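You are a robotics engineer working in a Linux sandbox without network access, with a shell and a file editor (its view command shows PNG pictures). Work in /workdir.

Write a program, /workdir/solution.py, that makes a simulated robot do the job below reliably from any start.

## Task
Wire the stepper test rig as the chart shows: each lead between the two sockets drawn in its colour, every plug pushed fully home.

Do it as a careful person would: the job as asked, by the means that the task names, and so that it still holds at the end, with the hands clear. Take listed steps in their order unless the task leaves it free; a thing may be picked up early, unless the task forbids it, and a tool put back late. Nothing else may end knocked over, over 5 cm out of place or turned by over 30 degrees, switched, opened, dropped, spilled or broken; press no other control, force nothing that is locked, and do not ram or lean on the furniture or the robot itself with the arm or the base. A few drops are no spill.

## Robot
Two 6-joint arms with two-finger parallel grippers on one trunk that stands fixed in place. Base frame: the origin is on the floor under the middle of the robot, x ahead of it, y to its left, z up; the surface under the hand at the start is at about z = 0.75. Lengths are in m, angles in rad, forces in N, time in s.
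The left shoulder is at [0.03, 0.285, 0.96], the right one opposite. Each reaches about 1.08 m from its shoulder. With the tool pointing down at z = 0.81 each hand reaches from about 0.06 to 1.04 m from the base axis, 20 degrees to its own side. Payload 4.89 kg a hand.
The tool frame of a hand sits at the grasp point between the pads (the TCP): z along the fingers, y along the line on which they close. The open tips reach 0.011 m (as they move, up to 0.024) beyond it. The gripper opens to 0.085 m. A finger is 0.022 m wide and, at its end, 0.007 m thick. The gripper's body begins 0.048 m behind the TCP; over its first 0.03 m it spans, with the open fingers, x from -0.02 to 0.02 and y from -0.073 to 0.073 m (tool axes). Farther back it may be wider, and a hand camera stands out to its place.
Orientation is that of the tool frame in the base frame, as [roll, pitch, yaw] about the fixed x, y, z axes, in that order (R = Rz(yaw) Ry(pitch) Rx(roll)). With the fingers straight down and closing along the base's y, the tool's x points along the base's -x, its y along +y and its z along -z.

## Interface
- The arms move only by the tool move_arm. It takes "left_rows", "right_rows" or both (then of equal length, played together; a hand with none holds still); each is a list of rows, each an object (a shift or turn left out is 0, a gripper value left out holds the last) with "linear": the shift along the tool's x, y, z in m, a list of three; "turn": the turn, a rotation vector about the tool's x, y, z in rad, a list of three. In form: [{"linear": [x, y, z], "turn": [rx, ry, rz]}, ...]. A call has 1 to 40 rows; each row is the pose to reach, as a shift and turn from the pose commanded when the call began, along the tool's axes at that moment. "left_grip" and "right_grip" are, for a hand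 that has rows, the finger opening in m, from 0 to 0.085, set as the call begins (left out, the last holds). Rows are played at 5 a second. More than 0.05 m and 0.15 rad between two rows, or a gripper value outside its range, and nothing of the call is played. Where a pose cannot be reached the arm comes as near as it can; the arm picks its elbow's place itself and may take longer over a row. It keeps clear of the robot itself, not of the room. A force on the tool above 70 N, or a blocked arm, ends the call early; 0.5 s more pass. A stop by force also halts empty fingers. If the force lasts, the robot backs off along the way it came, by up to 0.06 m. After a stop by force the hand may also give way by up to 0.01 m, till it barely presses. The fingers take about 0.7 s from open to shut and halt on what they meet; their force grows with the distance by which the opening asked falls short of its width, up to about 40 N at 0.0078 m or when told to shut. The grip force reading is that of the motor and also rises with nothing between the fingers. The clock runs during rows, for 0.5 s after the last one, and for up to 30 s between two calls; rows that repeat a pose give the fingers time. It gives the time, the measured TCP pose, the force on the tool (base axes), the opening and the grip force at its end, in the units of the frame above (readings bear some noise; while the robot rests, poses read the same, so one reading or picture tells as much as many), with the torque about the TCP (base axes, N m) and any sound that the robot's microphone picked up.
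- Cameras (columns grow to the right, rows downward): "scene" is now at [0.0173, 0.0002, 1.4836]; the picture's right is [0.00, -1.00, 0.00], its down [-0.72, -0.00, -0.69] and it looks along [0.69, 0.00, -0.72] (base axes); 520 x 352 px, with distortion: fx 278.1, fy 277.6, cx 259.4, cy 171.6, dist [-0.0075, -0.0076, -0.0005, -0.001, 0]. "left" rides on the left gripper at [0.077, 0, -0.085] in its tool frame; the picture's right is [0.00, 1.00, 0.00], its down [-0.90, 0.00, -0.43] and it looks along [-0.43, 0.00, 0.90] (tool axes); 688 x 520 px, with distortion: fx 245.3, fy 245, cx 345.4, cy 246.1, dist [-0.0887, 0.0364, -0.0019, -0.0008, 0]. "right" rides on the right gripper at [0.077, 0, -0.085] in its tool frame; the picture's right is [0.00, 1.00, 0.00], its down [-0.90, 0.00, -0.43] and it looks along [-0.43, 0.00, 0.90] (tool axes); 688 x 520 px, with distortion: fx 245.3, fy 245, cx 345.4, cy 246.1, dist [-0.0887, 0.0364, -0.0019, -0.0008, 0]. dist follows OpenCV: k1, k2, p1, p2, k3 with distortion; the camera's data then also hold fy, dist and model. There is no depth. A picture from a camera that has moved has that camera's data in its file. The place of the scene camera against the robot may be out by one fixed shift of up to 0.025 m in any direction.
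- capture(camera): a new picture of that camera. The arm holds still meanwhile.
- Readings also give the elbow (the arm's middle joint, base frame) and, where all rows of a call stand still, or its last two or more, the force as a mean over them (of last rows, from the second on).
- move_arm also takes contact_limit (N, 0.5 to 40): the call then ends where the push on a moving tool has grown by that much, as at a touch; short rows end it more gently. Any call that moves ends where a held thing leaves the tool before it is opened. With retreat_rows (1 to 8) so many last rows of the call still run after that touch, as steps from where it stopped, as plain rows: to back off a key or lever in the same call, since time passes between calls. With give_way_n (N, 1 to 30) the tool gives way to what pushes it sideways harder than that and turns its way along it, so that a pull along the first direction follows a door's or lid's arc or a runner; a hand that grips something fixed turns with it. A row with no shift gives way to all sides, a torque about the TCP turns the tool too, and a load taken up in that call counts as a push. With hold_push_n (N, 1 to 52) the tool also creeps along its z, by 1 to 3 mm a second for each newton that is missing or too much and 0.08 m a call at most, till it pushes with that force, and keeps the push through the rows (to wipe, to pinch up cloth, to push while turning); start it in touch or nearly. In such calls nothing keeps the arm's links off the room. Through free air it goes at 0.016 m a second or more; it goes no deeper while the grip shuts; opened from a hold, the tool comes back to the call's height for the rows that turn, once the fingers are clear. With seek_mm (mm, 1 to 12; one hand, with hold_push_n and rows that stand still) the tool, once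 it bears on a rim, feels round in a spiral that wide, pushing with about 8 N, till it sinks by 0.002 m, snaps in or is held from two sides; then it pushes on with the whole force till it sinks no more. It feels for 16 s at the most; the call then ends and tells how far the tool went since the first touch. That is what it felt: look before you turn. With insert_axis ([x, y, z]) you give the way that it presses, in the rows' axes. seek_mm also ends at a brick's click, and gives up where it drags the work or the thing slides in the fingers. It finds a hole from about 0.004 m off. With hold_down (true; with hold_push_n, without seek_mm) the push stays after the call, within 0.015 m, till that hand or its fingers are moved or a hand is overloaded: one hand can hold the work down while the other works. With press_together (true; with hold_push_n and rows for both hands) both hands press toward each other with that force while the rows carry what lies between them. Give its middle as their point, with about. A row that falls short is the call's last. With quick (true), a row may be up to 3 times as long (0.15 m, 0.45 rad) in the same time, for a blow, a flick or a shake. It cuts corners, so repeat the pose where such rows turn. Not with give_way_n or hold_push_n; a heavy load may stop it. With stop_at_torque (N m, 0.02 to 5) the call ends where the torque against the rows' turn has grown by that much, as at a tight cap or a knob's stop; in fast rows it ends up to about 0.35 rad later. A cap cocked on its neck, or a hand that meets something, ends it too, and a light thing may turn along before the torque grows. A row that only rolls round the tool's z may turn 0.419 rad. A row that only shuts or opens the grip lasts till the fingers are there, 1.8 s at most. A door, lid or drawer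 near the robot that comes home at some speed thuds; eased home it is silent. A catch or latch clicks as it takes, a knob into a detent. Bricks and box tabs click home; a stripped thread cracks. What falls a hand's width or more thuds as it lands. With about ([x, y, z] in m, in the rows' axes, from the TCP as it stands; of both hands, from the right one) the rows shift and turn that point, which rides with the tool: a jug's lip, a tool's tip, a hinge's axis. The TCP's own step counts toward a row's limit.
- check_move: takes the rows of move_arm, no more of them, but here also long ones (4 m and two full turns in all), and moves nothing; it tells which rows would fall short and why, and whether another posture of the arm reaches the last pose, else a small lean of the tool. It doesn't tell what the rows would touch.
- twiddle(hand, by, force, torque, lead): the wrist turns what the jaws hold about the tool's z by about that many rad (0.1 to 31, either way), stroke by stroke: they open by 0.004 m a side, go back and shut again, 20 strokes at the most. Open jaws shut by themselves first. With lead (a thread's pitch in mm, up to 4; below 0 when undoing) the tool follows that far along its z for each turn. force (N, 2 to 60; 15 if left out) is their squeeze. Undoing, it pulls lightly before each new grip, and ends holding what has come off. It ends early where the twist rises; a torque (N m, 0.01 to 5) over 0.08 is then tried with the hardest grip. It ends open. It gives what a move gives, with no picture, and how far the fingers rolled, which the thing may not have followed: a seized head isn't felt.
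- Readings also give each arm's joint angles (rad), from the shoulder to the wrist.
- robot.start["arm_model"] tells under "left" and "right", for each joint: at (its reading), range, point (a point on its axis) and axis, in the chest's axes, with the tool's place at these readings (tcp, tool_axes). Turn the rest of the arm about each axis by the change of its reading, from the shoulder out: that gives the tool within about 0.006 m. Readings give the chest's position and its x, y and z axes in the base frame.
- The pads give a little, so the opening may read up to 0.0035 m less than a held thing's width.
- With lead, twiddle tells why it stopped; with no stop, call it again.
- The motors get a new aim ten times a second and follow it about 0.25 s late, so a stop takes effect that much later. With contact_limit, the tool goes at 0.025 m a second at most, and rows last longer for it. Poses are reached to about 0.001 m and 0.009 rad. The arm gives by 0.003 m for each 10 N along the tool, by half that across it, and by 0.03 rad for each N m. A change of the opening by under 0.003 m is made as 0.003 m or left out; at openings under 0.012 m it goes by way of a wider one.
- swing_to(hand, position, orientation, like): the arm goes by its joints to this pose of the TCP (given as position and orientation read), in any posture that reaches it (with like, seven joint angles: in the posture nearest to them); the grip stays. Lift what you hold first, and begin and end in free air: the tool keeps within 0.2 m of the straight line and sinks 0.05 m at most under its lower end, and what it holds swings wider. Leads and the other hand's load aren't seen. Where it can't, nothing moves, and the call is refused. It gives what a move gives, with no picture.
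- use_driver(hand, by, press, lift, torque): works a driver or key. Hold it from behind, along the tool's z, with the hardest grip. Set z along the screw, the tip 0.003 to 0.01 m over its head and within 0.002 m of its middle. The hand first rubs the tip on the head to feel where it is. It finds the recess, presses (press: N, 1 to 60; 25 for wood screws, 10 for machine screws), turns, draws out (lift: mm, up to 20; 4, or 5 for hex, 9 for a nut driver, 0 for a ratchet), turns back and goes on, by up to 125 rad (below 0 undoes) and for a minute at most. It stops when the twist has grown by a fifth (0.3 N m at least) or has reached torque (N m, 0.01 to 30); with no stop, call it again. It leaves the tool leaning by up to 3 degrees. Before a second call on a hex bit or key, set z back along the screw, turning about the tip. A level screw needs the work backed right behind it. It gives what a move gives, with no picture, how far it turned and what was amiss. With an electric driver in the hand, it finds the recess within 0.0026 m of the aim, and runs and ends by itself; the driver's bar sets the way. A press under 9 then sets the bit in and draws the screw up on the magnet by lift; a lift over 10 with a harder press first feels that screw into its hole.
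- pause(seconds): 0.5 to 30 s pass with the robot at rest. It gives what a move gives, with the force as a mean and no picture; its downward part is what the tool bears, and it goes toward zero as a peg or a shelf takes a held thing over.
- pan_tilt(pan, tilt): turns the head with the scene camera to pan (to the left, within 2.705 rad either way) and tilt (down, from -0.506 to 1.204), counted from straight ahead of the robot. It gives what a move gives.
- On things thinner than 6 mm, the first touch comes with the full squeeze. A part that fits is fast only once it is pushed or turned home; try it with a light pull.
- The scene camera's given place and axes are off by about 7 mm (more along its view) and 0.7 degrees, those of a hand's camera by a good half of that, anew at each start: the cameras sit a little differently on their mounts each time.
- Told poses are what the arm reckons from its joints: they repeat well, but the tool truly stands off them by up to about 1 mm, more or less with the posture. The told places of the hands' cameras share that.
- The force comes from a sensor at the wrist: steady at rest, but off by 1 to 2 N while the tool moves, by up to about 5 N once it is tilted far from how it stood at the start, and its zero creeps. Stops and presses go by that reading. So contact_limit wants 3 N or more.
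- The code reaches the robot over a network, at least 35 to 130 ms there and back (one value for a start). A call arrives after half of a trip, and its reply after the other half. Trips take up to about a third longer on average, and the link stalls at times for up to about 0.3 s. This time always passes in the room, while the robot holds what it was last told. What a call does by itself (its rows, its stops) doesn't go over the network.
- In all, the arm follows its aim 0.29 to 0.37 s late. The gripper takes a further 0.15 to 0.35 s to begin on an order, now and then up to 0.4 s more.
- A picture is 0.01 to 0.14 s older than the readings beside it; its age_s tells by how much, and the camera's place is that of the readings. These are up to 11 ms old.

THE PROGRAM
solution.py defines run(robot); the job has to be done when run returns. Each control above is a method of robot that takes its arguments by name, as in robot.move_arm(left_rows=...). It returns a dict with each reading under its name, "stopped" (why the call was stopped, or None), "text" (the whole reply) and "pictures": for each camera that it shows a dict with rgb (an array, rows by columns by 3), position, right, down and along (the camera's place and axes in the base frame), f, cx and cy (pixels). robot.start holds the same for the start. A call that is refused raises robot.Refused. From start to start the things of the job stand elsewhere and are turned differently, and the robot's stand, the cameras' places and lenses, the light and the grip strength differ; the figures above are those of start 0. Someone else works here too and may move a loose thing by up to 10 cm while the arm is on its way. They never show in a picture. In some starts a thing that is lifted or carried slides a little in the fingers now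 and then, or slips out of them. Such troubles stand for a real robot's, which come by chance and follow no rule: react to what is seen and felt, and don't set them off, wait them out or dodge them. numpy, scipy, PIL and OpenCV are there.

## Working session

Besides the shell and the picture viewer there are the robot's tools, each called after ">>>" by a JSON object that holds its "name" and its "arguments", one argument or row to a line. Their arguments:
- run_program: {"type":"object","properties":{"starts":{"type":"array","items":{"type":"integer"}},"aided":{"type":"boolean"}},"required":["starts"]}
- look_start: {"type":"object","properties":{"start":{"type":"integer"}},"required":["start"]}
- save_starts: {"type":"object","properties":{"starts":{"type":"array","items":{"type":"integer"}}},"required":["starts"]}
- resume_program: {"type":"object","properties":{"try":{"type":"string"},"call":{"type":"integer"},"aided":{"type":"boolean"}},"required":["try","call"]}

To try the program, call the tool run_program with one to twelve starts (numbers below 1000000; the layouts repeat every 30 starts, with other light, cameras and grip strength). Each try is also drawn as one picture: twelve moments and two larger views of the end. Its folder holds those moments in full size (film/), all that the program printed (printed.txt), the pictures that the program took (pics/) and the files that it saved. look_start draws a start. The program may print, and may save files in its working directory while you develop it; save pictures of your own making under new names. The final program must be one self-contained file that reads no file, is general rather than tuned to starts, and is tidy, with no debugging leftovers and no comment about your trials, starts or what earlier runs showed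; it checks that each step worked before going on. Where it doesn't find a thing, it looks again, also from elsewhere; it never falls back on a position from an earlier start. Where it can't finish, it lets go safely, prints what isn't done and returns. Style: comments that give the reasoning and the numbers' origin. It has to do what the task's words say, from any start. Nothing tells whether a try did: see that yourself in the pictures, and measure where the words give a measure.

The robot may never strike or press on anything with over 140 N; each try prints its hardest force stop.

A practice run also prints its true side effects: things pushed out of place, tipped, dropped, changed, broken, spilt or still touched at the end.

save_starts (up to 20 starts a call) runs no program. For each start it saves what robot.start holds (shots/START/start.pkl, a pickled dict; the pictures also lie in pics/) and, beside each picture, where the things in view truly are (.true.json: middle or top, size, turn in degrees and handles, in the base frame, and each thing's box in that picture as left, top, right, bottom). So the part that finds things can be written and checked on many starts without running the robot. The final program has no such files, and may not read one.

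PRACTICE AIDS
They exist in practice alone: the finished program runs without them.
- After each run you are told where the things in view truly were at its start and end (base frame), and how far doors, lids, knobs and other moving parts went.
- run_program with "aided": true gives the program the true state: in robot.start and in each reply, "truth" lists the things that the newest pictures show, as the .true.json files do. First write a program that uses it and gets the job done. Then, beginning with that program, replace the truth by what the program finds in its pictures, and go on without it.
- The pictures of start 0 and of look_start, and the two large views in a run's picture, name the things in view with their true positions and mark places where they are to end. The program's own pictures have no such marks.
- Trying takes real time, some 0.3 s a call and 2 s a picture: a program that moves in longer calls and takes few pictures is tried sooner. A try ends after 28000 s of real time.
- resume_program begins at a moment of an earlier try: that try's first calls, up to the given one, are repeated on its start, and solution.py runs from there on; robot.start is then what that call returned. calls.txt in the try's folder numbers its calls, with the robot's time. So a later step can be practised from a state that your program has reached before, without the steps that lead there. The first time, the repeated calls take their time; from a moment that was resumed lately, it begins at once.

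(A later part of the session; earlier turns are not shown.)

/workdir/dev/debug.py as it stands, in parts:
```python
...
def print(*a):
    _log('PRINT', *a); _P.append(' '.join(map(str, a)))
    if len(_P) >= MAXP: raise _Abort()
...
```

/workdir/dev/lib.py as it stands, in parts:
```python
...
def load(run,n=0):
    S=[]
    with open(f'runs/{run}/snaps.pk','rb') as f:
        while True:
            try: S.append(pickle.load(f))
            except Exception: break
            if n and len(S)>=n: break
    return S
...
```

View /tmp/e1.png

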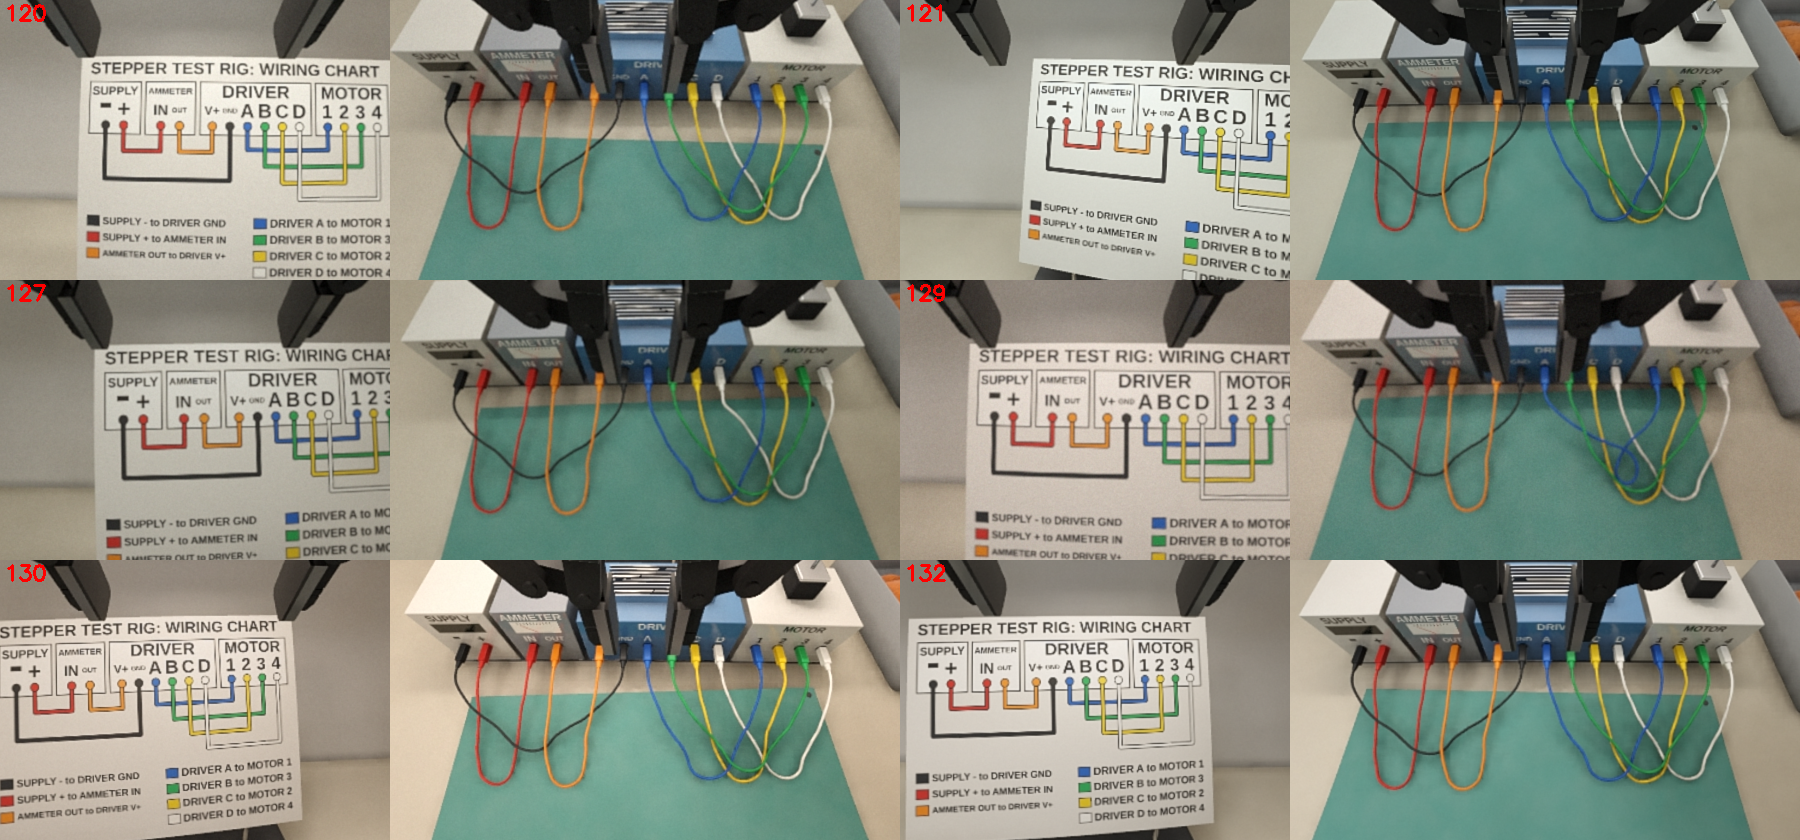

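View /tmp/e2.png

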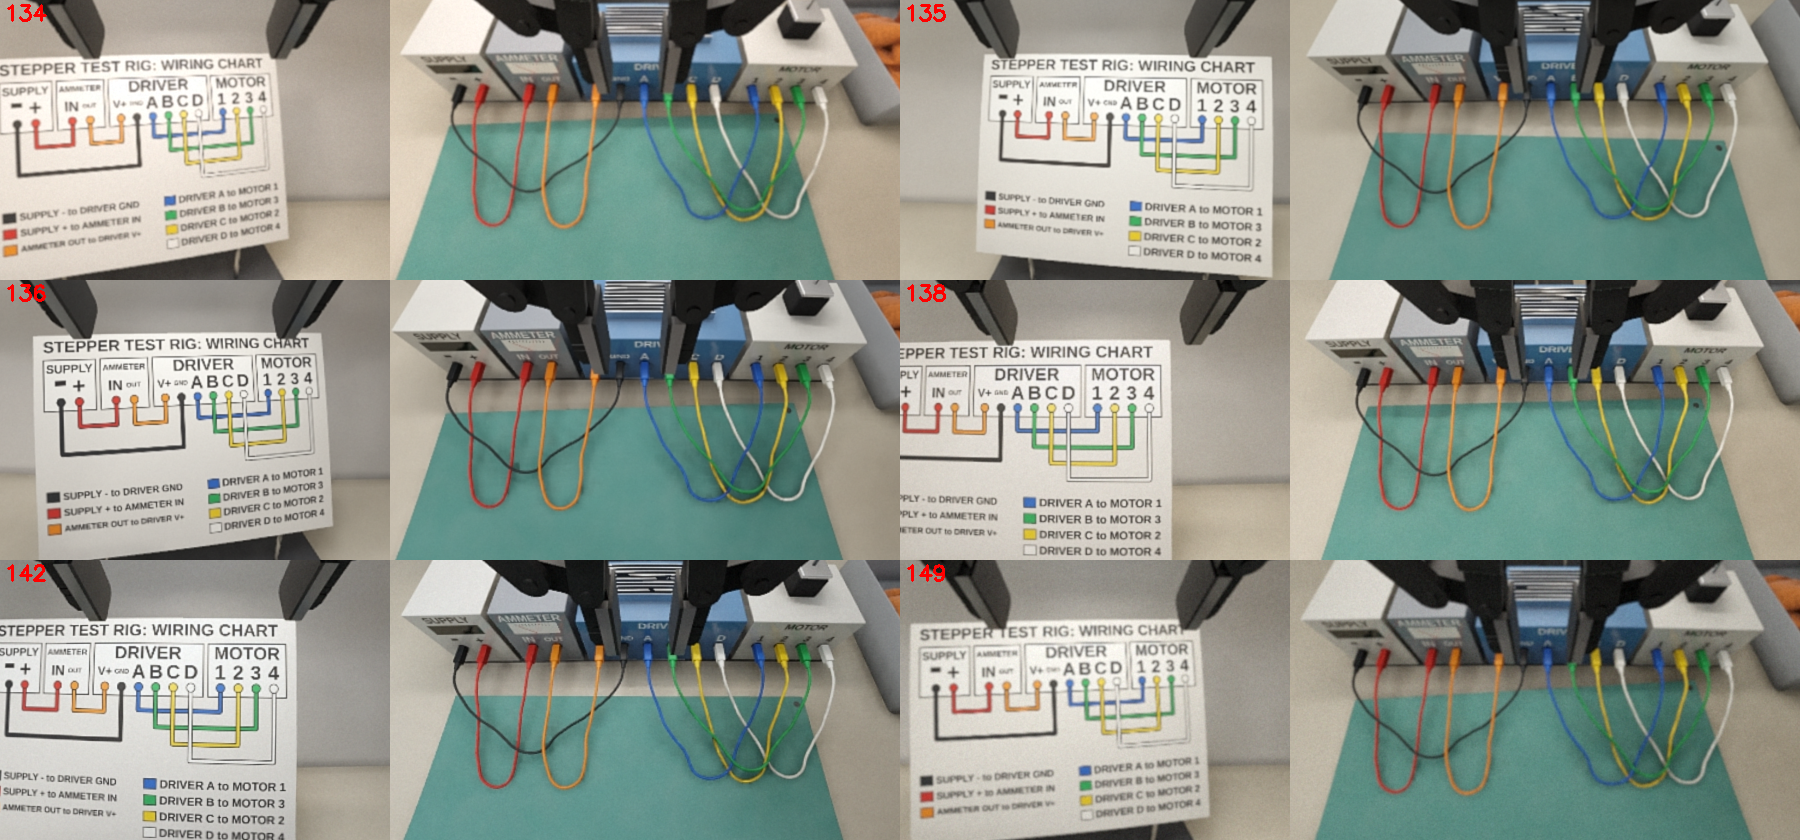

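>>> {"name": "run_program", "arguments": {
  "starts": [152,153,154,155,156,158,161,163,167,169,173,176]
}}

```text
start 152: the program ran to its end; ended at 925 s after 568 calls; force stops 0; side effects: none; picture: runs/025_start152/film.png
truly, at the start (base frame, m): test lead middle [0.527, -0.102, 0.759]; banana plug middle [0.65, -0.081, 0.762], turned -90.0 degrees; banana plug middle [0.65, -0.123, 0.762], turned -90.0 degrees; test lead middle [0.528, -0.27, 0.759]; banana plug middle [0.65, -0.249, 0.762], turned -90.0 degrees; banana plug middle [0.65, -0.291, 0.762], turned -90.0 degrees; test lead middle [0.528, -0.438, 0.759]; banana plug middle [0.65, -0.417, 0.762], turned -90.0 degrees; banana plug middle [0.65, -0.459, 0.762], turned -90.0 degrees; test lead middle [0.527, -0.522, 0.759]; banana plug middle [0.65, -0.501, 0.762], turned -90.0 degrees; banana plug middle [0.65, -0.543, 0.762], turned -90.0 degrees; test lead middle [0.527, -0.018, 0.759]; banana plug middle [0.649, 0.003, 0.762], turned -90.0 degrees; banana plug middle [0.65, -0.039, 0.762], turned -90.0 degrees; test lead middle [0.528, -0.186, 0.759]
truly, at the end (base frame, m): test lead middle [0.645, -0.126, 0.785]; banana plug middle [0.753, -0.006, 0.8], turned -94.0 degrees; banana plug middle [0.735, -0.261, 0.8], turned -94.0 degrees; test lead middle [0.629, -0.074, 0.778]; banana plug middle [0.75, -0.043, 0.8], turned -94.0 degrees; banana plug middle [0.745, -0.12, 0.8], turned -94.0 degrees; test lead middle [0.621, -0.181, 0.78]; banana plug middle [0.742, -0.158, 0.8], turned -94.0 degrees; banana plug middle [0.737, -0.225, 0.8], turned -94.0 degrees; test lead middle [0.613, -0.373, 0.78]; banana plug middle [0.732, -0.297, 0.8], turned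 -94.0 degrees; banana plug middle [0.72, -0.464, 0.8], turned -94.0 degrees; test lead middle [0.613, -0.427, 0.784]; banana plug middle [0.73, -0.333, 0.8], turned -94.0 degrees; banana plug middle [0.715, -0.536, 0.8], turned -94.0 degrees; test lead middle [0.607, -0.423, 0.779]
All seven leads are home.

start 153: the program ran to its end; ended at 942 s after 574 calls; force stops 0; side effects: none; picture: runs/025_start153/film.png
truly, at the start (base frame, m): test lead middle [0.527, -0.052, 0.759]; banana plug middle [0.65, -0.031, 0.762], turned -90.0 degrees; banana plug middle [0.65, -0.073, 0.762], turned -90.0 degrees; test lead middle [0.528, -0.22, 0.759]; banana plug middle [0.65, -0.199, 0.762], turned -90.0 degrees; banana plug middle [0.65, -0.241, 0.762], turned -90.0 degrees; test lead middle [0.528, -0.388, 0.759]; banana plug middle [0.65, -0.367, 0.762], turned -90.0 degrees; banana plug middle [0.65, -0.409, 0.762], turned -90.0 degrees; test lead middle [0.527, -0.472, 0.759]; banana plug middle [0.65, -0.451, 0.762], turned -90.0 degrees; banana plug middle [0.65, -0.493, 0.762], turned -90.0 degrees; test lead middle [0.527, 0.032, 0.759]; banana plug middle [0.649, 0.053, 0.762], turned -90.0 degrees; banana plug middle [0.649, 0.011, 0.762], turned -90.0 degrees; test lead middle [0.528, -0.136, 0.759]
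truly, at the end (base frame, m): test lead middle [0.607, -0.092, 0.785]; banana plug middle [0.701, 0.039, 0.8], turned -88.0 degrees; banana plug middle [0.711, -0.217, 0.8], turned -88.0 degrees; test lead middle [0.585, -0.043, 0.778]; banana plug middle [0.702, 0.001, 0.8], turned -88.0 degrees; banana plug middle [0.705, -0.076, 0.8], turned -88.0 degrees; test lead middle [0.589, -0.147, 0.78]; banana plug middle [0.707, -0.114, 0.8], turned -88.0 degrees; banana plug middle [0.709, -0.181, 0.8], turned -88.0 degrees; test lead middle [0.602, -0.341, 0.78]; banana plug middle [0.712, -0.253, 0.8], turned -88.0 degrees; banana plug middle [0.719, -0.421, 0.8], turned -88.0 degrees; test lead middle [0.608, -0.393, 0.784]; banana plug middle [0.714, -0.289, 0.8], turned -88.0 degrees; banana plug middle [0.722, -0.493, 0.8], turned -88.0 degrees; test lead middle [0.602, -0.391, 0.778]
All seven leads are home.

start 154: the program ran to its end; ended at 905 s after 569 calls; force stops 0; side effects: none; picture: runs/025_start154/film.png
truly, at the start (base frame, m): test lead middle [0.477, -0.002, 0.759]; banana plug middle [0.599, 0.019, 0.762], turned -90.0 degrees; banana plug middle [0.599, -0.023, 0.762], turned -90.0 degrees; test lead middle [0.477, -0.17, 0.759]; banana plug middle [0.6, -0.149, 0.762], turned -90.0 degrees; banana plug middle [0.6, -0.191, 0.762], turned -90.0 degrees; test lead middle [0.477, -0.338, 0.759]; banana plug middle [0.6, -0.317, 0.762], turned -90.0 degrees; banana plug middle [0.6, -0.359, 0.762], turned -90.0 degrees; test lead middle [0.477, -0.422, 0.759]; banana plug middle [0.599, -0.401, 0.762], turned -90.0 degrees; banana plug middle [0.6, -0.443, 0.762], turned -90.0 degrees; test lead middle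 [0.477, 0.082, 0.759]; banana plug middle [0.599, 0.103, 0.762], turned -90.0 degrees; banana plug middle [0.599, 0.061, 0.762], turned -90.0 degrees; test lead middle [0.477, -0.086, 0.759]
truly, at the end (base frame, m): test lead middle [0.57, -0.004, 0.785]; banana plug middle [0.66, 0.128, 0.8], turned -86.0 degrees; banana plug middle [0.676, -0.127, 0.8], turned -87.0 degrees; test lead middle [0.546, 0.044, 0.778]; banana plug middle [0.663, 0.091, 0.8], turned -87.0 degrees; banana plug middle [0.667, 0.014, 0.8], turned -87.0 degrees; test lead middle [0.552, -0.059, 0.78]; banana plug middle [0.67, -0.024, 0.8], turned -87.0 degrees; banana plug middle [0.673, -0.091, 0.8], turned -87.0 degrees; test lead middle [0.57, -0.253, 0.78]; banana plug middle [0.678, -0.163, 0.8], turned -87.0 degrees; banana plug middle [0.688, -0.331, 0.8], turned -87.0 degrees; test lead middle [0.577, -0.305, 0.784]; banana plug middle [0.68, -0.199, 0.8], turned -87.0 degrees; banana plug middle [0.692, -0.402, 0.8], turned -87.0 degrees; test lead middle [0.57, -0.305, 0.779]
All seven leads are home.

start 155: the program ran to its end; ended at 1026 s after 591 calls; force stops 0; side effects: none; picture: runs/025_start155/film.png
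truly, at the start (base frame, m): test lead middle [0.427, -0.052, 0.759]; banana plug middle [0.55, -0.031, 0.762], turned -90.0 degrees; banana plug middle [0.55, -0.073, 0.762], turned -90.0 degrees; test lead middle [0.428, -0.22, 0.759]; banana plug middle [0.55, -0.199, 0.762], turned -90.0 degrees; banana plug middle [0.55, -0.241, 0.762], turned -90.0 degrees; test lead middle [0.428, -0.388, 0.759]; banana plug middle [0.55, -0.367, 0.762], turned -90.0 degrees; banana plug middle [0.55, -0.409, 0.762], turned -90.0 degrees; test lead middle [0.427, -0.472, 0.759]; banana plug middle [0.55, -0.451, 0.762], turned -90.0 degrees; banana plug middle [0.55, -0.493, 0.762], turned -90.0 degrees; test lead middle [0.427, 0.032, 0.759]; banana plug middle [0.549, 0.053, 0.762], turned -90.0 degrees; banana plug middle [0.549, 0.011, 0.762], turned -90.0 degrees; test lead middle [0.428, -0.136, 0.759]
truly, at the end (base frame, m): test lead middle [0.523, -0.046, 0.785]; banana plug middle [0.611, 0.088, 0.8], turned -86.0 degrees; banana plug middle [0.631, -0.167, 0.8], turned -86.0 degrees; test lead middle [0.499, 0.002, 0.778]; banana plug middle [0.614, 0.05, 0.8], turned -86.0 degrees; banana plug middle [0.62, -0.027, 0.8], turned -86.0 degrees; test lead middle [0.506, -0.108, 0.78]; banana plug middle [0.623, -0.065, 0.8], turned -86.0 degrees; banana plug middle [0.628, -0.131, 0.8], turned -86.0 degrees; test lead middle [0.527, -0.296, 0.78]; banana plug middle [0.633, -0.203, 0.8], turned -86.0 degrees; banana plug middle [0.646, -0.371, 0.8], turned -86.0 degrees; test lead middle [0.535, -0.348, 0.784]; banana plug middle [0.636, -0.239, 0.8], turned -86.0 degrees; banana plug middle [0.652, -0.443, 0.8], turned -86.0 degrees; test lead middle [0.528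, -0.35, 0.779]
orange lead: the plug has shifted in the fingers
blue lead: the plug did not go into MOTOR 1
All seven leads are home.

start 156: the program ran to its end; ended at 927 s after 572 calls; force stops 0; side effects: none; picture: runs/025_start156/film.png
truly, at the start (base frame, m): test lead middle [0.459, 0.001, 0.759]; banana plug middle [0.581, 0.024, 0.762], turned -89.0 degrees; banana plug middle [0.581, -0.018, 0.762], turned -89.0 degrees; test lead middle [0.461, -0.167, 0.759]; banana plug middle [0.583, -0.144, 0.762], turned -89.0 degrees; banana plug middle [0.583, -0.186, 0.762], turned -89.0 degrees; test lead middle [0.463, -0.335, 0.759]; banana plug middle [0.585, -0.312, 0.762], turned -89.0 degrees; banana plug middle [0.586, -0.354, 0.762], turned -89.0 degrees; test lead middle [0.464, -0.419, 0.759]; banana plug middle [0.586, -0.396, 0.762], turned -89.0 degrees; banana plug middle [0.587, -0.438, 0.762], turned -89.0 degrees; test lead middle [0.457, 0.085, 0.759]; banana plug middle [0.58, 0.108, 0.762], turned -89.0 degrees; banana plug middle [0.58, 0.066, 0.762], turned -89.0 degrees; test lead middle [0.46, -0.083, 0.759]
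truly, at the end (base frame, m): test lead middle [0.569, -0.039, 0.785]; banana plug middle [0.666, 0.09, 0.8], turned -89.0 degrees; banana plug middle [0.669, -0.166, 0.8], turned -89.0 degrees; test lead middle [0.548, 0.011, 0.778]; banana plug middle [0.667, 0.052, 0.8], turned -89.0 degrees; banana plug middle [0.668, -0.025, 0.8], turned -89.0 degrees; test lead middle [0.549, -0.095, 0.78]; banana plug middle [0.668, -0.063, 0.8], turned -89.0 degrees; banana plug middle [0.669, -0.13, 0.8], turned -89.0 degrees; test lead middle [0.558, -0.286, 0.78]; banana plug middle [0.67, -0.202, 0.8], turned -89.0 degrees; banana plug middle [0.672, -0.37, 0.8], turned -89.0 degrees; test lead middle [0.562, -0.341, 0.784]; banana plug middle [0.67, -0.238, 0.8], turned -89.0 degrees; banana plug middle [0.673, -0.442, 0.8], turned -89.0 degrees; test lead middle [0.556, -0.343, 0.779]
All seven leads are home.

start 158: the program ran to its end; ended at 1027 s after 615 calls; force stops 0; side effects: none; picture: runs/025_start158/film.png
truly, at the start (base frame, m): test lead middle [0.477, -0.052, 0.759]; banana plug middle [0.6, -0.031, 0.762], turned -90.0 degrees; banana plug middle [0.6, -0.073, 0.762], turned -90.0 degrees; test lead middle [0.478, -0.22, 0.759]; banana plug middle [0.6, -0.199, 0.762], turned -90.0 degrees; banana plug middle [0.6, -0.241, 0.762], turned -90.0 degrees; test lead middle [0.478, -0.388, 0.759]; banana plug middle [0.6, -0.367, 0.762], turned -90.0 degrees; banana plug middle [0.6, -0.409, 0.762], turned -90.0 degrees; test lead middle [0.477, -0.472, 0.759]; banana plug middle [0.6, -0.451, 0.762], turned -90.0 degrees; banana plug middle [0.6, -0.493, 0.762], turned -90.0 degrees; test lead middle [0.477, 0.032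, 0.759]; banana plug middle [0.599, 0.053, 0.762], turned -90.0 degrees; banana plug middle [0.599, 0.011, 0.762], turned -90.0 degrees; test lead middle [0.478, -0.136, 0.759]
truly, at the end (base frame, m): test lead middle [0.572, -0.015, 0.785]; banana plug middle [0.663, 0.118, 0.8], turned -87.0 degrees; banana plug middle [0.677, -0.138, 0.8], turned -87.0 degrees; test lead middle [0.548, 0.037, 0.778]; banana plug middle [0.665, 0.08, 0.8], turned -87.0 degrees; banana plug middle [0.669, 0.003, 0.8], turned -87.0 degrees; test lead middle [0.554, -0.078, 0.78]; banana plug middle [0.671, -0.035, 0.8], turned -87.0 degrees; banana plug middle [0.675, -0.102, 0.8], turned -87.0 degrees; test lead middle [0.571, -0.263, 0.78]; banana plug middle [0.679, -0.174, 0.8], turned -87.0 degrees; banana plug middle [0.689, -0.341, 0.8], turned -87.0 degrees; test lead middle [0.578, -0.316, 0.784]; banana plug middle [0.681, -0.21, 0.8], turned -86.0 degrees; banana plug middle [0.693, -0.413, 0.8], turned -87.0 degrees; test lead middle [0.572, -0.319, 0.779]
orange lead: the plug did not go into AMMETER OUT
green lead: the plug has shifted in the fingers
All seven leads are home.

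start 161: the program ran to its end; ended at 1078 s after 645 calls; force stops 0; side effects: none; picture: runs/025_start161/film.png
truly, at the start (base frame, m): test lead middle [0.527, 0.048, 0.759]; banana plug middle [0.649, 0.069, 0.762], turned -90.0 degrees; banana plug middle [0.649, 0.027, 0.762], turned -90.0 degrees; test lead middle [0.527, -0.12, 0.759]; banana plug middle [0.65, -0.099, 0.762], turned -90.0 degrees; banana plug middle [0.65, -0.141, 0.762], turned -90.0 degrees; test lead middle [0.527, -0.288, 0.759]; banana plug middle [0.65, -0.267, 0.762], turned -90.0 degrees; banana plug middle [0.65, -0.309, 0.762], turned -90.0 degrees; test lead middle [0.527, -0.372, 0.759]; banana plug middle [0.649, -0.351, 0.762], turned -90.0 degrees; banana plug middle [0.65, -0.393, 0.762], turned -90.0 degrees; test lead middle [0.527, 0.132, 0.759]; banana plug middle [0.649, 0.153, 0.762], turned -90.0 degrees; banana plug middle [0.649, 0.111, 0.762], turned -90.0 degrees; test lead middle [0.527, -0.036, 0.759]
truly, at the end (base frame, m): test lead middle [0.631, -0.021, 0.784]; banana plug middle [0.724, 0.112, 0.8], turned -87.0 degrees; banana plug middle [0.735, -0.144, 0.8], turned -88.0 degrees; test lead middle [0.609, 0.031, 0.778]; banana plug middle [0.726, 0.074, 0.8], turned -87.0 degrees; banana plug middle [0.729, -0.003, 0.8], turned -87.0 degrees; test lead middle [0.613, -0.07, 0.78]; banana plug middle [0.731, -0.041, 0.8], turned -88.0 degrees; banana plug middle [0.734, -0.108, 0.8], turned -87.0 degrees; test lead middle [0.628, -0.267, 0.781]; banana plug middle [0.737, -0.18, 0.8], turned -87.0 degrees; banana plug middle [0.745, -0.347, 0.8], turned -88.0 degrees; test lead middle [0.634, -0.321, 0.786];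 banana plug middle [0.739, -0.216, 0.8], turned -87.0 degrees; banana plug middle [0.748, -0.419, 0.8], turned -87.0 degrees; test lead middle [0.627, -0.32, 0.778]
orange lead: the plug has shifted in the fingers
All seven leads are home.

start 163: the program ran to its end; ended at 955 s after 580 calls; force stops 0; side effects: none; picture: runs/025_start163/film.png
truly, at the start (base frame, m): test lead middle [0.377, -0.102, 0.759]; banana plug middle [0.5, -0.081, 0.762], turned -90.0 degrees; banana plug middle [0.5, -0.123, 0.762], turned -90.0 degrees; test lead middle [0.378, -0.27, 0.759]; banana plug middle [0.5, -0.249, 0.762], turned -90.0 degrees; banana plug middle [0.5, -0.291, 0.762], turned -90.0 degrees; test lead middle [0.378, -0.438, 0.759]; banana plug middle [0.5, -0.417, 0.762], turned -90.0 degrees; banana plug middle [0.5, -0.459, 0.762], turned -90.0 degrees; test lead middle [0.377, -0.522, 0.759]; banana plug middle [0.5, -0.501, 0.762], turned -90.0 degrees; banana plug middle [0.5, -0.543, 0.762], turned -90.0 degrees; test lead middle [0.377, -0.018, 0.759]; banana plug middle [0.499, 0.003, 0.762], turned -90.0 degrees; banana plug middle [0.5, -0.039, 0.762], turned -90.0 degrees; test lead middle [0.378, -0.186, 0.759]
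truly, at the end (base frame, m): test lead middle [0.468, -0.087, 0.785]; banana plug middle [0.558, 0.046, 0.8], turned -86.0 degrees; banana plug middle [0.575, -0.209, 0.8], turned -86.0 degrees; test lead middle [0.445, -0.034, 0.778]; banana plug middle [0.561, 0.009, 0.8], turned -86.0 degrees; banana plug middle [0.566, -0.068, 0.8], turned -86.0 degrees; test lead middle [0.451, -0.142, 0.78]; banana plug middle [0.568, -0.106, 0.8], turned -86.0 degrees; banana plug middle [0.573, -0.173, 0.8], turned -86.0 degrees; test lead middle [0.471, -0.34, 0.78]; banana plug middle [0.578, -0.245, 0.8], turned -86.0 degrees; banana plug middle [0.589, -0.413, 0.8], turned -86.0 degrees; test lead middle [0.477, -0.387, 0.784]; banana plug middle [0.58, -0.281, 0.8], turned -86.0 degrees; banana plug middle [0.593, -0.484, 0.8], turned -86.0 degrees; test lead middle [0.471, -0.391, 0.779]
blue lead: the plug has shifted in the fingers
All seven leads are home.

start 167: the program ran to its end; ended at 14 s after 13 calls; force stops 0; side effects: none; picture: runs/025_start167/film.png
truly, at the start (base frame, m): test lead middle [0.414, 0.099, 0.759]; banana plug middle [0.536, 0.123, 0.762], turned -89.0 degrees; banana plug middle [0.537, 0.081, 0.762], turned -89.0 degrees; test lead middle [0.419, -0.069, 0.759]; banana plug middle [0.54, -0.045, 0.762], turned -89.0 degrees; banana plug middle [0.541, -0.087, 0.762], turned -89.0 degrees; test lead middle [0.423, -0.237, 0.759]; banana plug middle [0.545, -0.213, 0.762], turned -89.0 degrees; banana plug middle [0.546, -0.255, 0.762], turned -88.0 degrees; test lead middle [0.425, -0.32, 0.759]; banana plug middle [0.547, -0.296, 0.762], turned -89.0 degrees; banana plug middle [0.548, -0.338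, 0.762], turned -89.0 degrees; test lead middle [0.412, 0.183, 0.759]; banana plug middle [0.534, 0.207, 0.762], turned -89.0 degrees; banana plug middle [0.535, 0.165, 0.762], turned -89.0 degrees; test lead middle [0.417, 0.015, 0.759]
truly, at the end (base frame, m): test lead middle [0.414, 0.099, 0.759]; banana plug middle [0.536, 0.123, 0.762], turned -89.0 degrees; banana plug middle [0.537, 0.081, 0.762], turned -89.0 degrees; test lead middle [0.419, -0.069, 0.759]; banana plug middle [0.54, -0.045, 0.762], turned -89.0 degrees; banana plug middle [0.541, -0.087, 0.762], turned -89.0 degrees; test lead middle [0.423, -0.237, 0.759]; banana plug middle [0.545, -0.213, 0.762], turned -89.0 degrees; banana plug middle [0.546, -0.255, 0.762], turned -88.0 degrees; test lead middle [0.425, -0.32, 0.759]; banana plug middle [0.547, -0.296, 0.762], turned -89.0 degrees; banana plug middle [0.548, -0.338, 0.762], turned -89.0 degrees; test lead middle [0.412, 0.183, 0.759]; banana plug middle [0.534, 0.207, 0.762], turned -89.0 degrees; banana plug middle [0.535, 0.165, 0.762], turned -89.0 degrees; test lead middle [0.417, 0.015, 0.759]
Giving up: cannot find the chart.
Not done: no plug is home in SUPPLY -, SUPPLY +, AMMETER IN, AMMETER OUT, DRIVER V+, DRIVER GND, DRIVER A, DRIVER B, DRIVER C, DRIVER D, MOTOR 1, MOTOR 2, MOTOR 3, MOTOR 4.

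start 169: the program ran to its end; ended at 1620 s after 886 calls; force stops 0; side effects: none; picture: runs/025_start169/film.png
truly, at the start (base frame, m): test lead middle [0.377, 0.048, 0.759]; banana plug middle [0.499, 0.069, 0.762], turned -90.0 degrees; banana plug middle [0.499, 0.027, 0.762], turned -90.0 degrees; test lead middle [0.377, -0.12, 0.759]; banana plug middle [0.5, -0.099, 0.762], turned -90.0 degrees; banana plug middle [0.5, -0.141, 0.762], turned -90.0 degrees; test lead middle [0.377, -0.288, 0.759]; banana plug middle [0.5, -0.267, 0.762], turned -90.0 degrees; banana plug middle [0.5, -0.309, 0.762], turned -90.0 degrees; test lead middle [0.377, -0.372, 0.759]; banana plug middle [0.499, -0.351, 0.762], turned -90.0 degrees; banana plug middle [0.5, -0.393, 0.762], turned -90.0 degrees; test lead middle [0.377, 0.132, 0.759]; banana plug middle [0.499, 0.153, 0.762], turned -90.0 degrees; banana plug middle [0.499, 0.111, 0.762], turned -90.0 degrees; test lead middle [0.377, -0.036, 0.759]
truly, at the end (base frame, m): test lead middle [0.477, 0.086, 0.78]; banana plug middle [0.576, 0.211, 0.8], turned -92.0 degrees; banana plug middle [0.569, -0.045, 0.8], turned -92.0 degrees; test lead middle [0.474, 0.114, 0.779]; banana plug middle [0.575, 0.173, 0.8], turned -92.0 degrees; banana plug middle [0.573, 0.096, 0.8], turned -92.0 degrees; test lead middle [0.451, 0.025, 0.78]; banana plug middle [0.572, 0.058, 0.8], turned -92.0 degrees; banana plug middle [0.57, -0.009, 0.8], turned -92.0 degrees; test lead middle [0.452, -0.162, 0.78]; banana plug middle [0.568, -0.081, 0.8], turned -92.0 degrees; banana plug middle [0.563, -0.249, 0.8], turned -91.0 degrees; test lead middle [0.454, -0.216, 0.784]; banana plug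 middle [0.567, -0.117, 0.8], turned -91.0 degrees; banana plug middle [0.561, -0.321, 0.8], turned -92.0 degrees; test lead middle [0.448, -0.215, 0.779]
red lead: the plug did not go into SUPPLY +
red lead: something lies under the fingers
red lead: a cord is caught beside the plug
red lead: something lies under the fingers
red lead: something lies under the fingers
red lead: the plug has shifted in the fingers
black lead: the black cord is not in the fingers
black lead: the black cord is not in the fingers
black lead: the black cord is not in the fingers
black lead: the black cord is not in the fingers
All seven leads are home.

start 173: the program ran to its end; ended at 1017 s after 594 calls; force stops 0; side effects: none; picture: runs/025_start173/film.png
truly, at the start (base frame, m): test lead middle [0.477, 0.048, 0.759]; banana plug middle [0.599, 0.069, 0.762], turned -90.0 degrees; banana plug middle [0.599, 0.027, 0.762], turned -90.0 degrees; test lead middle [0.477, -0.12, 0.759]; banana plug middle [0.6, -0.099, 0.762], turned -90.0 degrees; banana plug middle [0.6, -0.141, 0.762], turned -90.0 degrees; test lead middle [0.478, -0.288, 0.759]; banana plug middle [0.6, -0.267, 0.762], turned -90.0 degrees; banana plug middle [0.6, -0.309, 0.762], turned -90.0 degrees; test lead middle [0.477, -0.372, 0.759]; banana plug middle [0.6, -0.351, 0.762], turned -90.0 degrees; banana plug middle [0.6, -0.393, 0.762], turned -90.0 degrees; test lead middle [0.477, 0.132, 0.759]; banana plug middle [0.599, 0.153, 0.762], turned -90.0 degrees; banana plug middle [0.599, 0.111, 0.762], turned -90.0 degrees; test lead middle [0.477, -0.036, 0.759]
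truly, at the end (base frame, m): test lead middle [0.554, 0.0, 0.785]; banana plug middle [0.653, 0.128, 0.8], turned -90.0 degrees; banana plug middle [0.652, -0.128, 0.8], turned -90.0 degrees; test lead middle [0.534, 0.052, 0.778]; banana plug middle [0.653, 0.09, 0.8], turned -90.0 degrees; banana plug middle [0.653, 0.013, 0.8], turned -90.0 degrees; test lead middle [0.533, -0.054, 0.78]; banana plug middle [0.653, -0.025, 0.8], turned -90.0 degrees; banana plug middle [0.652, -0.092, 0.8], turned -90.0 degrees; test lead middle [0.538, -0.246, 0.78]; banana plug middle [0.652, -0.164, 0.8], turned -90.0 degrees; banana plug middle [0.651, -0.332, 0.8], turned -90.0 degrees; test lead middle [0.542, -0.302, 0.784]; banana plug middle [0.652, -0.2, 0.8], turned -90.0 degrees; banana plug middle [0.651, -0.404, 0.8], turned -90.0 degrees; test lead middle [0.535, -0.298, 0.779]
All seven leads are home.

start 176: the program ran to its end; ended at 999 s after 610 calls; force stops 0; side effects: none; picture: runs/025_start176/film.png
truly, at the start (base frame, m): test lead middle [0.477, 0.098, 0.759]; banana plug middle [0.599, 0.119, 0.762], turned -90.0 degrees; banana plug middle [0.599, 0.077, 0.762], turned -90.0 degrees; test lead middle [0.477, -0.07, 0.759]; banana plug middle [0.6, -0.049, 0.762], turned -90.0 degrees; banana plug middle [0.6, -0.091, 0.762], turned -90.0 degrees; test lead middle [0.477, -0.238, 0.759]; banana plug middle [0.6, -0.217, 0.762], turned -90.0 degrees; banana plug middle [0.6, -0.259, 0.762], turned -90.0 degrees; test lead middle [0.477, -0.322, 0.759]; banana plug middle [0.599, -0.301, 0.762], turned -90.0 degrees; banana plug middle [0.6, -0.343, 0.762], turned -90.0 degrees; test lead middle [0.477, 0.182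, 0.759]; banana plug middle [0.599, 0.203, 0.762], turned -90.0 degrees; banana plug middle [0.599, 0.161, 0.762], turned -90.0 degrees; test lead middle [0.477, 0.014, 0.759]
truly, at the end (base frame, m): test lead middle [0.604, 0.048, 0.785]; banana plug middle [0.702, 0.175, 0.8], turned -90.0 degrees; banana plug middle [0.703, -0.081, 0.8], turned -90.0 degrees; test lead middle [0.584, 0.097, 0.778]; banana plug middle [0.702, 0.137, 0.8], turned -90.0 degrees; banana plug middle [0.703, 0.06, 0.8], turned -90.0 degrees; test lead middle [0.584, -0.009, 0.78]; banana plug middle [0.703, 0.022, 0.8], turned -90.0 degrees; banana plug middle [0.703, -0.045, 0.8], turned -90.0 degrees; test lead middle [0.59, -0.203, 0.782]; banana plug middle [0.704, -0.117, 0.8], turned -90.0 degrees; banana plug middle [0.704, -0.285, 0.8], turned -90.0 degrees; test lead middle [0.595, -0.254, 0.785]; banana plug middle [0.704, -0.153, 0.8], turned -89.0 degrees; banana plug middle [0.705, -0.357, 0.8], turned -90.0 degrees; test lead middle [0.588, -0.252, 0.779]
All seven leads are home.
```

```bash
cd /workdir; python3 - <<'E'
import glob,json,numpy as np
for r in ('024_start127','024_start129'):
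    print(r)
    for f in sorted(glob.glob(f'runs/{r}/pics/*_right.json'))[10:]:
        d=json.load(open(f)); p=d['position']
        if 0.88<p[2]<0.96 and False: pass
        print(f[-14:-11],np.round(p,3),end=' | ')
    print()
E
```

```text
024_start127
025 [ 0.408 -0.152  1.11 ] | 028 [ 0.407 -0.153  1.11 ] | 030 [ 0.466 -0.021  0.916] | 041 [ 0.408 -0.153  1.111] | 044 [0.467 0.022 0.916] | 055 [ 0.407 -0.153  1.109] | 058 [ 0.38  -0.02   0.916] | 069 [ 0.407 -0.152  1.109] | 072 [0.469 0.063 0.915] | 083 [ 0.407 -0.154  1.109] | 086 [0.468 0.104 0.916] | 097 [ 0.408 -0.153  1.11 ] | 100 [0.369 0.068 0.915] | 110 [ 0.407 -0.153  1.11 ] | 113 [ 0.462 -0.188  0.917] | 123 [ 0.407 -0.153  1.11 ] | 126 [ 0.463 -0.147  0.917] | 141 [ 0.407 -0.152  1.111] | 143 [ 0.447 -0.185  0.916] | 158 [ 0.406 -0.153  1.108] | 160 [ 0.456 -0.358  0.919] | 170 [ 0.407 -0.151  1.11 ] | 172 [ 0.439 -0.318  0.916] | 182 [ 0.407 -0.153  1.11 ] | 185 [ 0.376 -0.356  0.916] | 195 [ 0.407 -0.151  1.109] | 197 [ 0.456 -0.44   0.916] | 207 [ 0.408 -0.151  1.108] | 209 [ 0.449 -0.402  0.917] | 219 [ 0.406 -0.153  1.11 ] | 222 [ 0.383 -0.431  0.916] | 231 [ 0.408 -0.153  1.11 ] | 234 [ 0.337 -0.391  0.916] | 243 [ 0.406 -0.151  1.109] | 246 [ 0.46  -0.232  0.917] | 255 [ 0.408 -0.152  1.11 ] | 258 [ 0.459 -0.272  0.917] | 271 [ 0.407 -0.152  1.11 ] | 273 [ 0.449 -0.236  0.917] | 286 [ 0.407 -0.152  1.109] | 288 [ 0.465 -0.061  0.917] | 298 [ 0.407 -0.153  1.109] | 300 [ 0.464 -0.104  0.917] | 309 [ 0.442 -0.364  0.882] | 321 [ 0.408 -0.152  1.11 ] | 323 [ 0.452 -0.067  0.917] | 336 [ 0.406 -0.151  1.108] | 338 [ 0.372 -0.294  0.917] | 351 [ 0.408 -0.151  1.11 ] | 353 [0.305 0.021 0.918] | 355 [ 0.302 -0.019  0.916] | 369 [ 0.406 -0.151  1.109] | 371 [0.319 0.022 0.917] | 384 [ 0.406 -0.152  1.109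] | 386 [ 0.303 -0.318  0.92 ] | 395 [ 0.407 -0.151  1.11 ] | 397 [ 0.312 -0.361  0.922] | 407 [ 0.408 -0.15   1.109] | 409 [ 0.299 -0.138  0.916] | 429 [ 0.406 -0.153  1.11 ] | 431 [ 0.315 -0.205  0.917] | 440 [ 0.449 -0.089  0.882] | 454 [ 0.407 -0.152  1.11 ] | 456 [ 0.312 -0.391  0.922] | 465 [ 0.407 -0.152  1.109] | 468 [ 0.311 -0.432  0.922] | 477 [ 0.408 -0.152  1.11 ] | 479 [ 0.298 -0.323  0.915] | 494 [ 0.408 -0.152  1.11 ] | 496 [ 0.31  -0.25   0.917] | 509 [ 0.406 -0.153  1.109] | 511 [0.303 0.069 0.916] | 521 [ 0.408 -0.153  1.109] | 523 [0.306 0.104 0.916] | 532 [ 0.407 -0.153  1.109] | 534 [ 0.298 -0.116  0.917] | 543 [ 0.407 -0.15   1.108] | 546 [ 0.3   -0.044  0.918] | 564 [ 0.408 -0.152  1.11 ] | 566 [ 0.299 -0.271  0.917] | 587 [ 0.406 -0.151  1.108] | 
024_start129
025 [ 0.405 -0.238  1.11 ] | 028 [ 0.406 -0.238  1.11 ] | 030 [ 0.457 -0.032  0.916] | 042 [ 0.405 -0.237  1.11 ] | 044 [ 0.46  -0.074  0.916] | 055 [ 0.404 -0.237  1.11 ] | 058 [ 0.378 -0.034  0.915] | 069 [ 0.405 -0.237  1.11 ] | 072 [0.458 0.048 0.916] | 083 [ 0.406 -0.239  1.11 ] | 086 [0.459 0.008 0.915] | 097 [ 0.404 -0.238  1.109] | 099 [0.378 0.045 0.915] | 110 [ 0.404 -0.238  1.109] | 113 [ 0.461 -0.243  0.917] | 123 [ 0.405 -0.238  1.109] | 126 [ 0.461 -0.199  0.917] | 141 [ 0.406 -0.238  1.109] | 143 [ 0.446 -0.24   0.917] | 157 [ 0.405 -0.237  1.11 ] | 160 [ 0.461 -0.368  0.918] | 170 [ 0.407 -0.236  1.109] | 172 [ 0.463 -0.409  0.916] | 182 [ 0.405 -0.237  1.11 ] | 184 [ 0.372 -0.368  0.917] | 194 [ 0.407 -0.237  1.109] | 197 [ 0.463 -0.45   0.918] | 206 [ 0.405 -0.236  1.11 ] | 209 [ 0.465 -0.49   0.915] | 218 [ 0.406 -0.237  1.11 ] | 221 [ 0.364 -0.454  0.917] | 231 [ 0.406 -0.237  1.109] | 233 [ 0.462 -0.281  0.917] | 243 [ 0.407 -0.236  1.109] | 245 [ 0.462 -0.325  0.917] |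 260 [ 0.407 -0.236  1.109] | 262 [ 0.447 -0.282  0.917] | 276 [ 0.406 -0.236  1.11 ] | 279 [ 0.459 -0.156  0.918] | 288 [ 0.406 -0.236  1.109] | 290 [ 0.46  -0.116  0.918] | 300 [ 0.404 -0.239  1.109] | 302 [ 0.297 -0.332  0.918] | 315 [ 0.406 -0.237  1.109] | 317 [ 0.313 -0.262  0.918] | 330 [ 0.405 -0.237  1.109] | 332 [ 0.299 -0.034  0.917] | 347 [ 0.403 -0.237  1.108] | 349 [ 0.315 -0.075  0.917] | 363 [ 0.406 -0.236  1.109] | 365 [ 0.306 -0.366  0.918] | 375 [ 0.405 -0.238  1.11 ] | 377 [ 0.324 -0.392  0.917] | 386 [ 0.406 -0.238  1.11 ] | 388 [ 0.299 -0.177  0.917] | 407 [ 0.405 -0.237  1.11 ] | 409 [ 0.313 -0.248  0.918] | 424 [ 0.404 -0.238  1.109] | 426 [ 0.31  -0.452  0.923] | 435 [ 0.406 -0.238  1.109] | 437 [ 0.302 -0.491  0.917] | 447 [ 0.459 -0.412  0.897] | 455 [ 0.406 -0.238  1.109] | 457 [ 0.345 -0.41   0.917] | 467 [ 0.448 -0.412  0.883] | 478 [ 0.406 -0.238  1.11 ] | 481 [ 0.312 -0.474  0.917] | 490 [ 0.405 -0.238  1.109] | 492 [ 0.316 -0.37   0.923] | 506 [ 0.405 -0.238  1.11 ] | 508 [ 0.386 -0.332  0.917] | 517 [ 0.406 -0.237  1.11 ] | 519 [ 0.355 -0.321  0.917] | 529 [ 0.406 -0.237  1.109] | 531 [ 0.354 -0.32   0.918] | 540 [ 0.405 -0.238  1.11 ] | 542 [ 0.358 -0.317  0.917] | 556 [ 0.405 -0.238  1.109] | 558 [0.305 0.002 0.917] | 567 [ 0.404 -0.239  1.11 ] | 569 [0.309 0.034 0.916] | 579 [ 0.406 -0.238  1.109] | 581 [ 0.311 -0.183  0.916] | 590 [ 0.407 -0.238  1.109] | 592 [ 0.309 -0.116  0.917] | 601 [ 0.447 -0.28   0.883] | 609 [ 0.407 -0.238  1.11 ] | 611 [ 0.38  -0.289  0.917] | 625 [ 0.405 -0.237  1.11 ] | 627 [ 0.324 -0.345  0.917] | 639 [ 0.405 -0.236  1.11 ] | 
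```

```bash
cd /workdir; ls runs/025_start167/pics; python3 - <<'E'
import glob,cv2,numpy as np
ps=['runs/025_start167/pics/000_scene.png']+sorted(glob.glob('runs/025_start167/pics/*_right.png'))[1:]
ims=[cv2.resize(cv2.imread(p),(688,520)) if 'scene' in p else cv2.rotate(cv2.imread(p),cv2.ROTATE_180) for p in ps]
cv2.imwrite('/tmp/c.png',np.vstack([np.hstack(ims[:3]),np.hstack(ims[3:6])]))
E
```

```text
000_left.json
000_left.png
000_right.json
000_right.png
000_scene.json
000_scene.png
003_right.json
003_right.png
006_right.json
006_right.png
008_right.json
008_right.png
010_right.json
010_right.png
012_right.json
012_right.png
```

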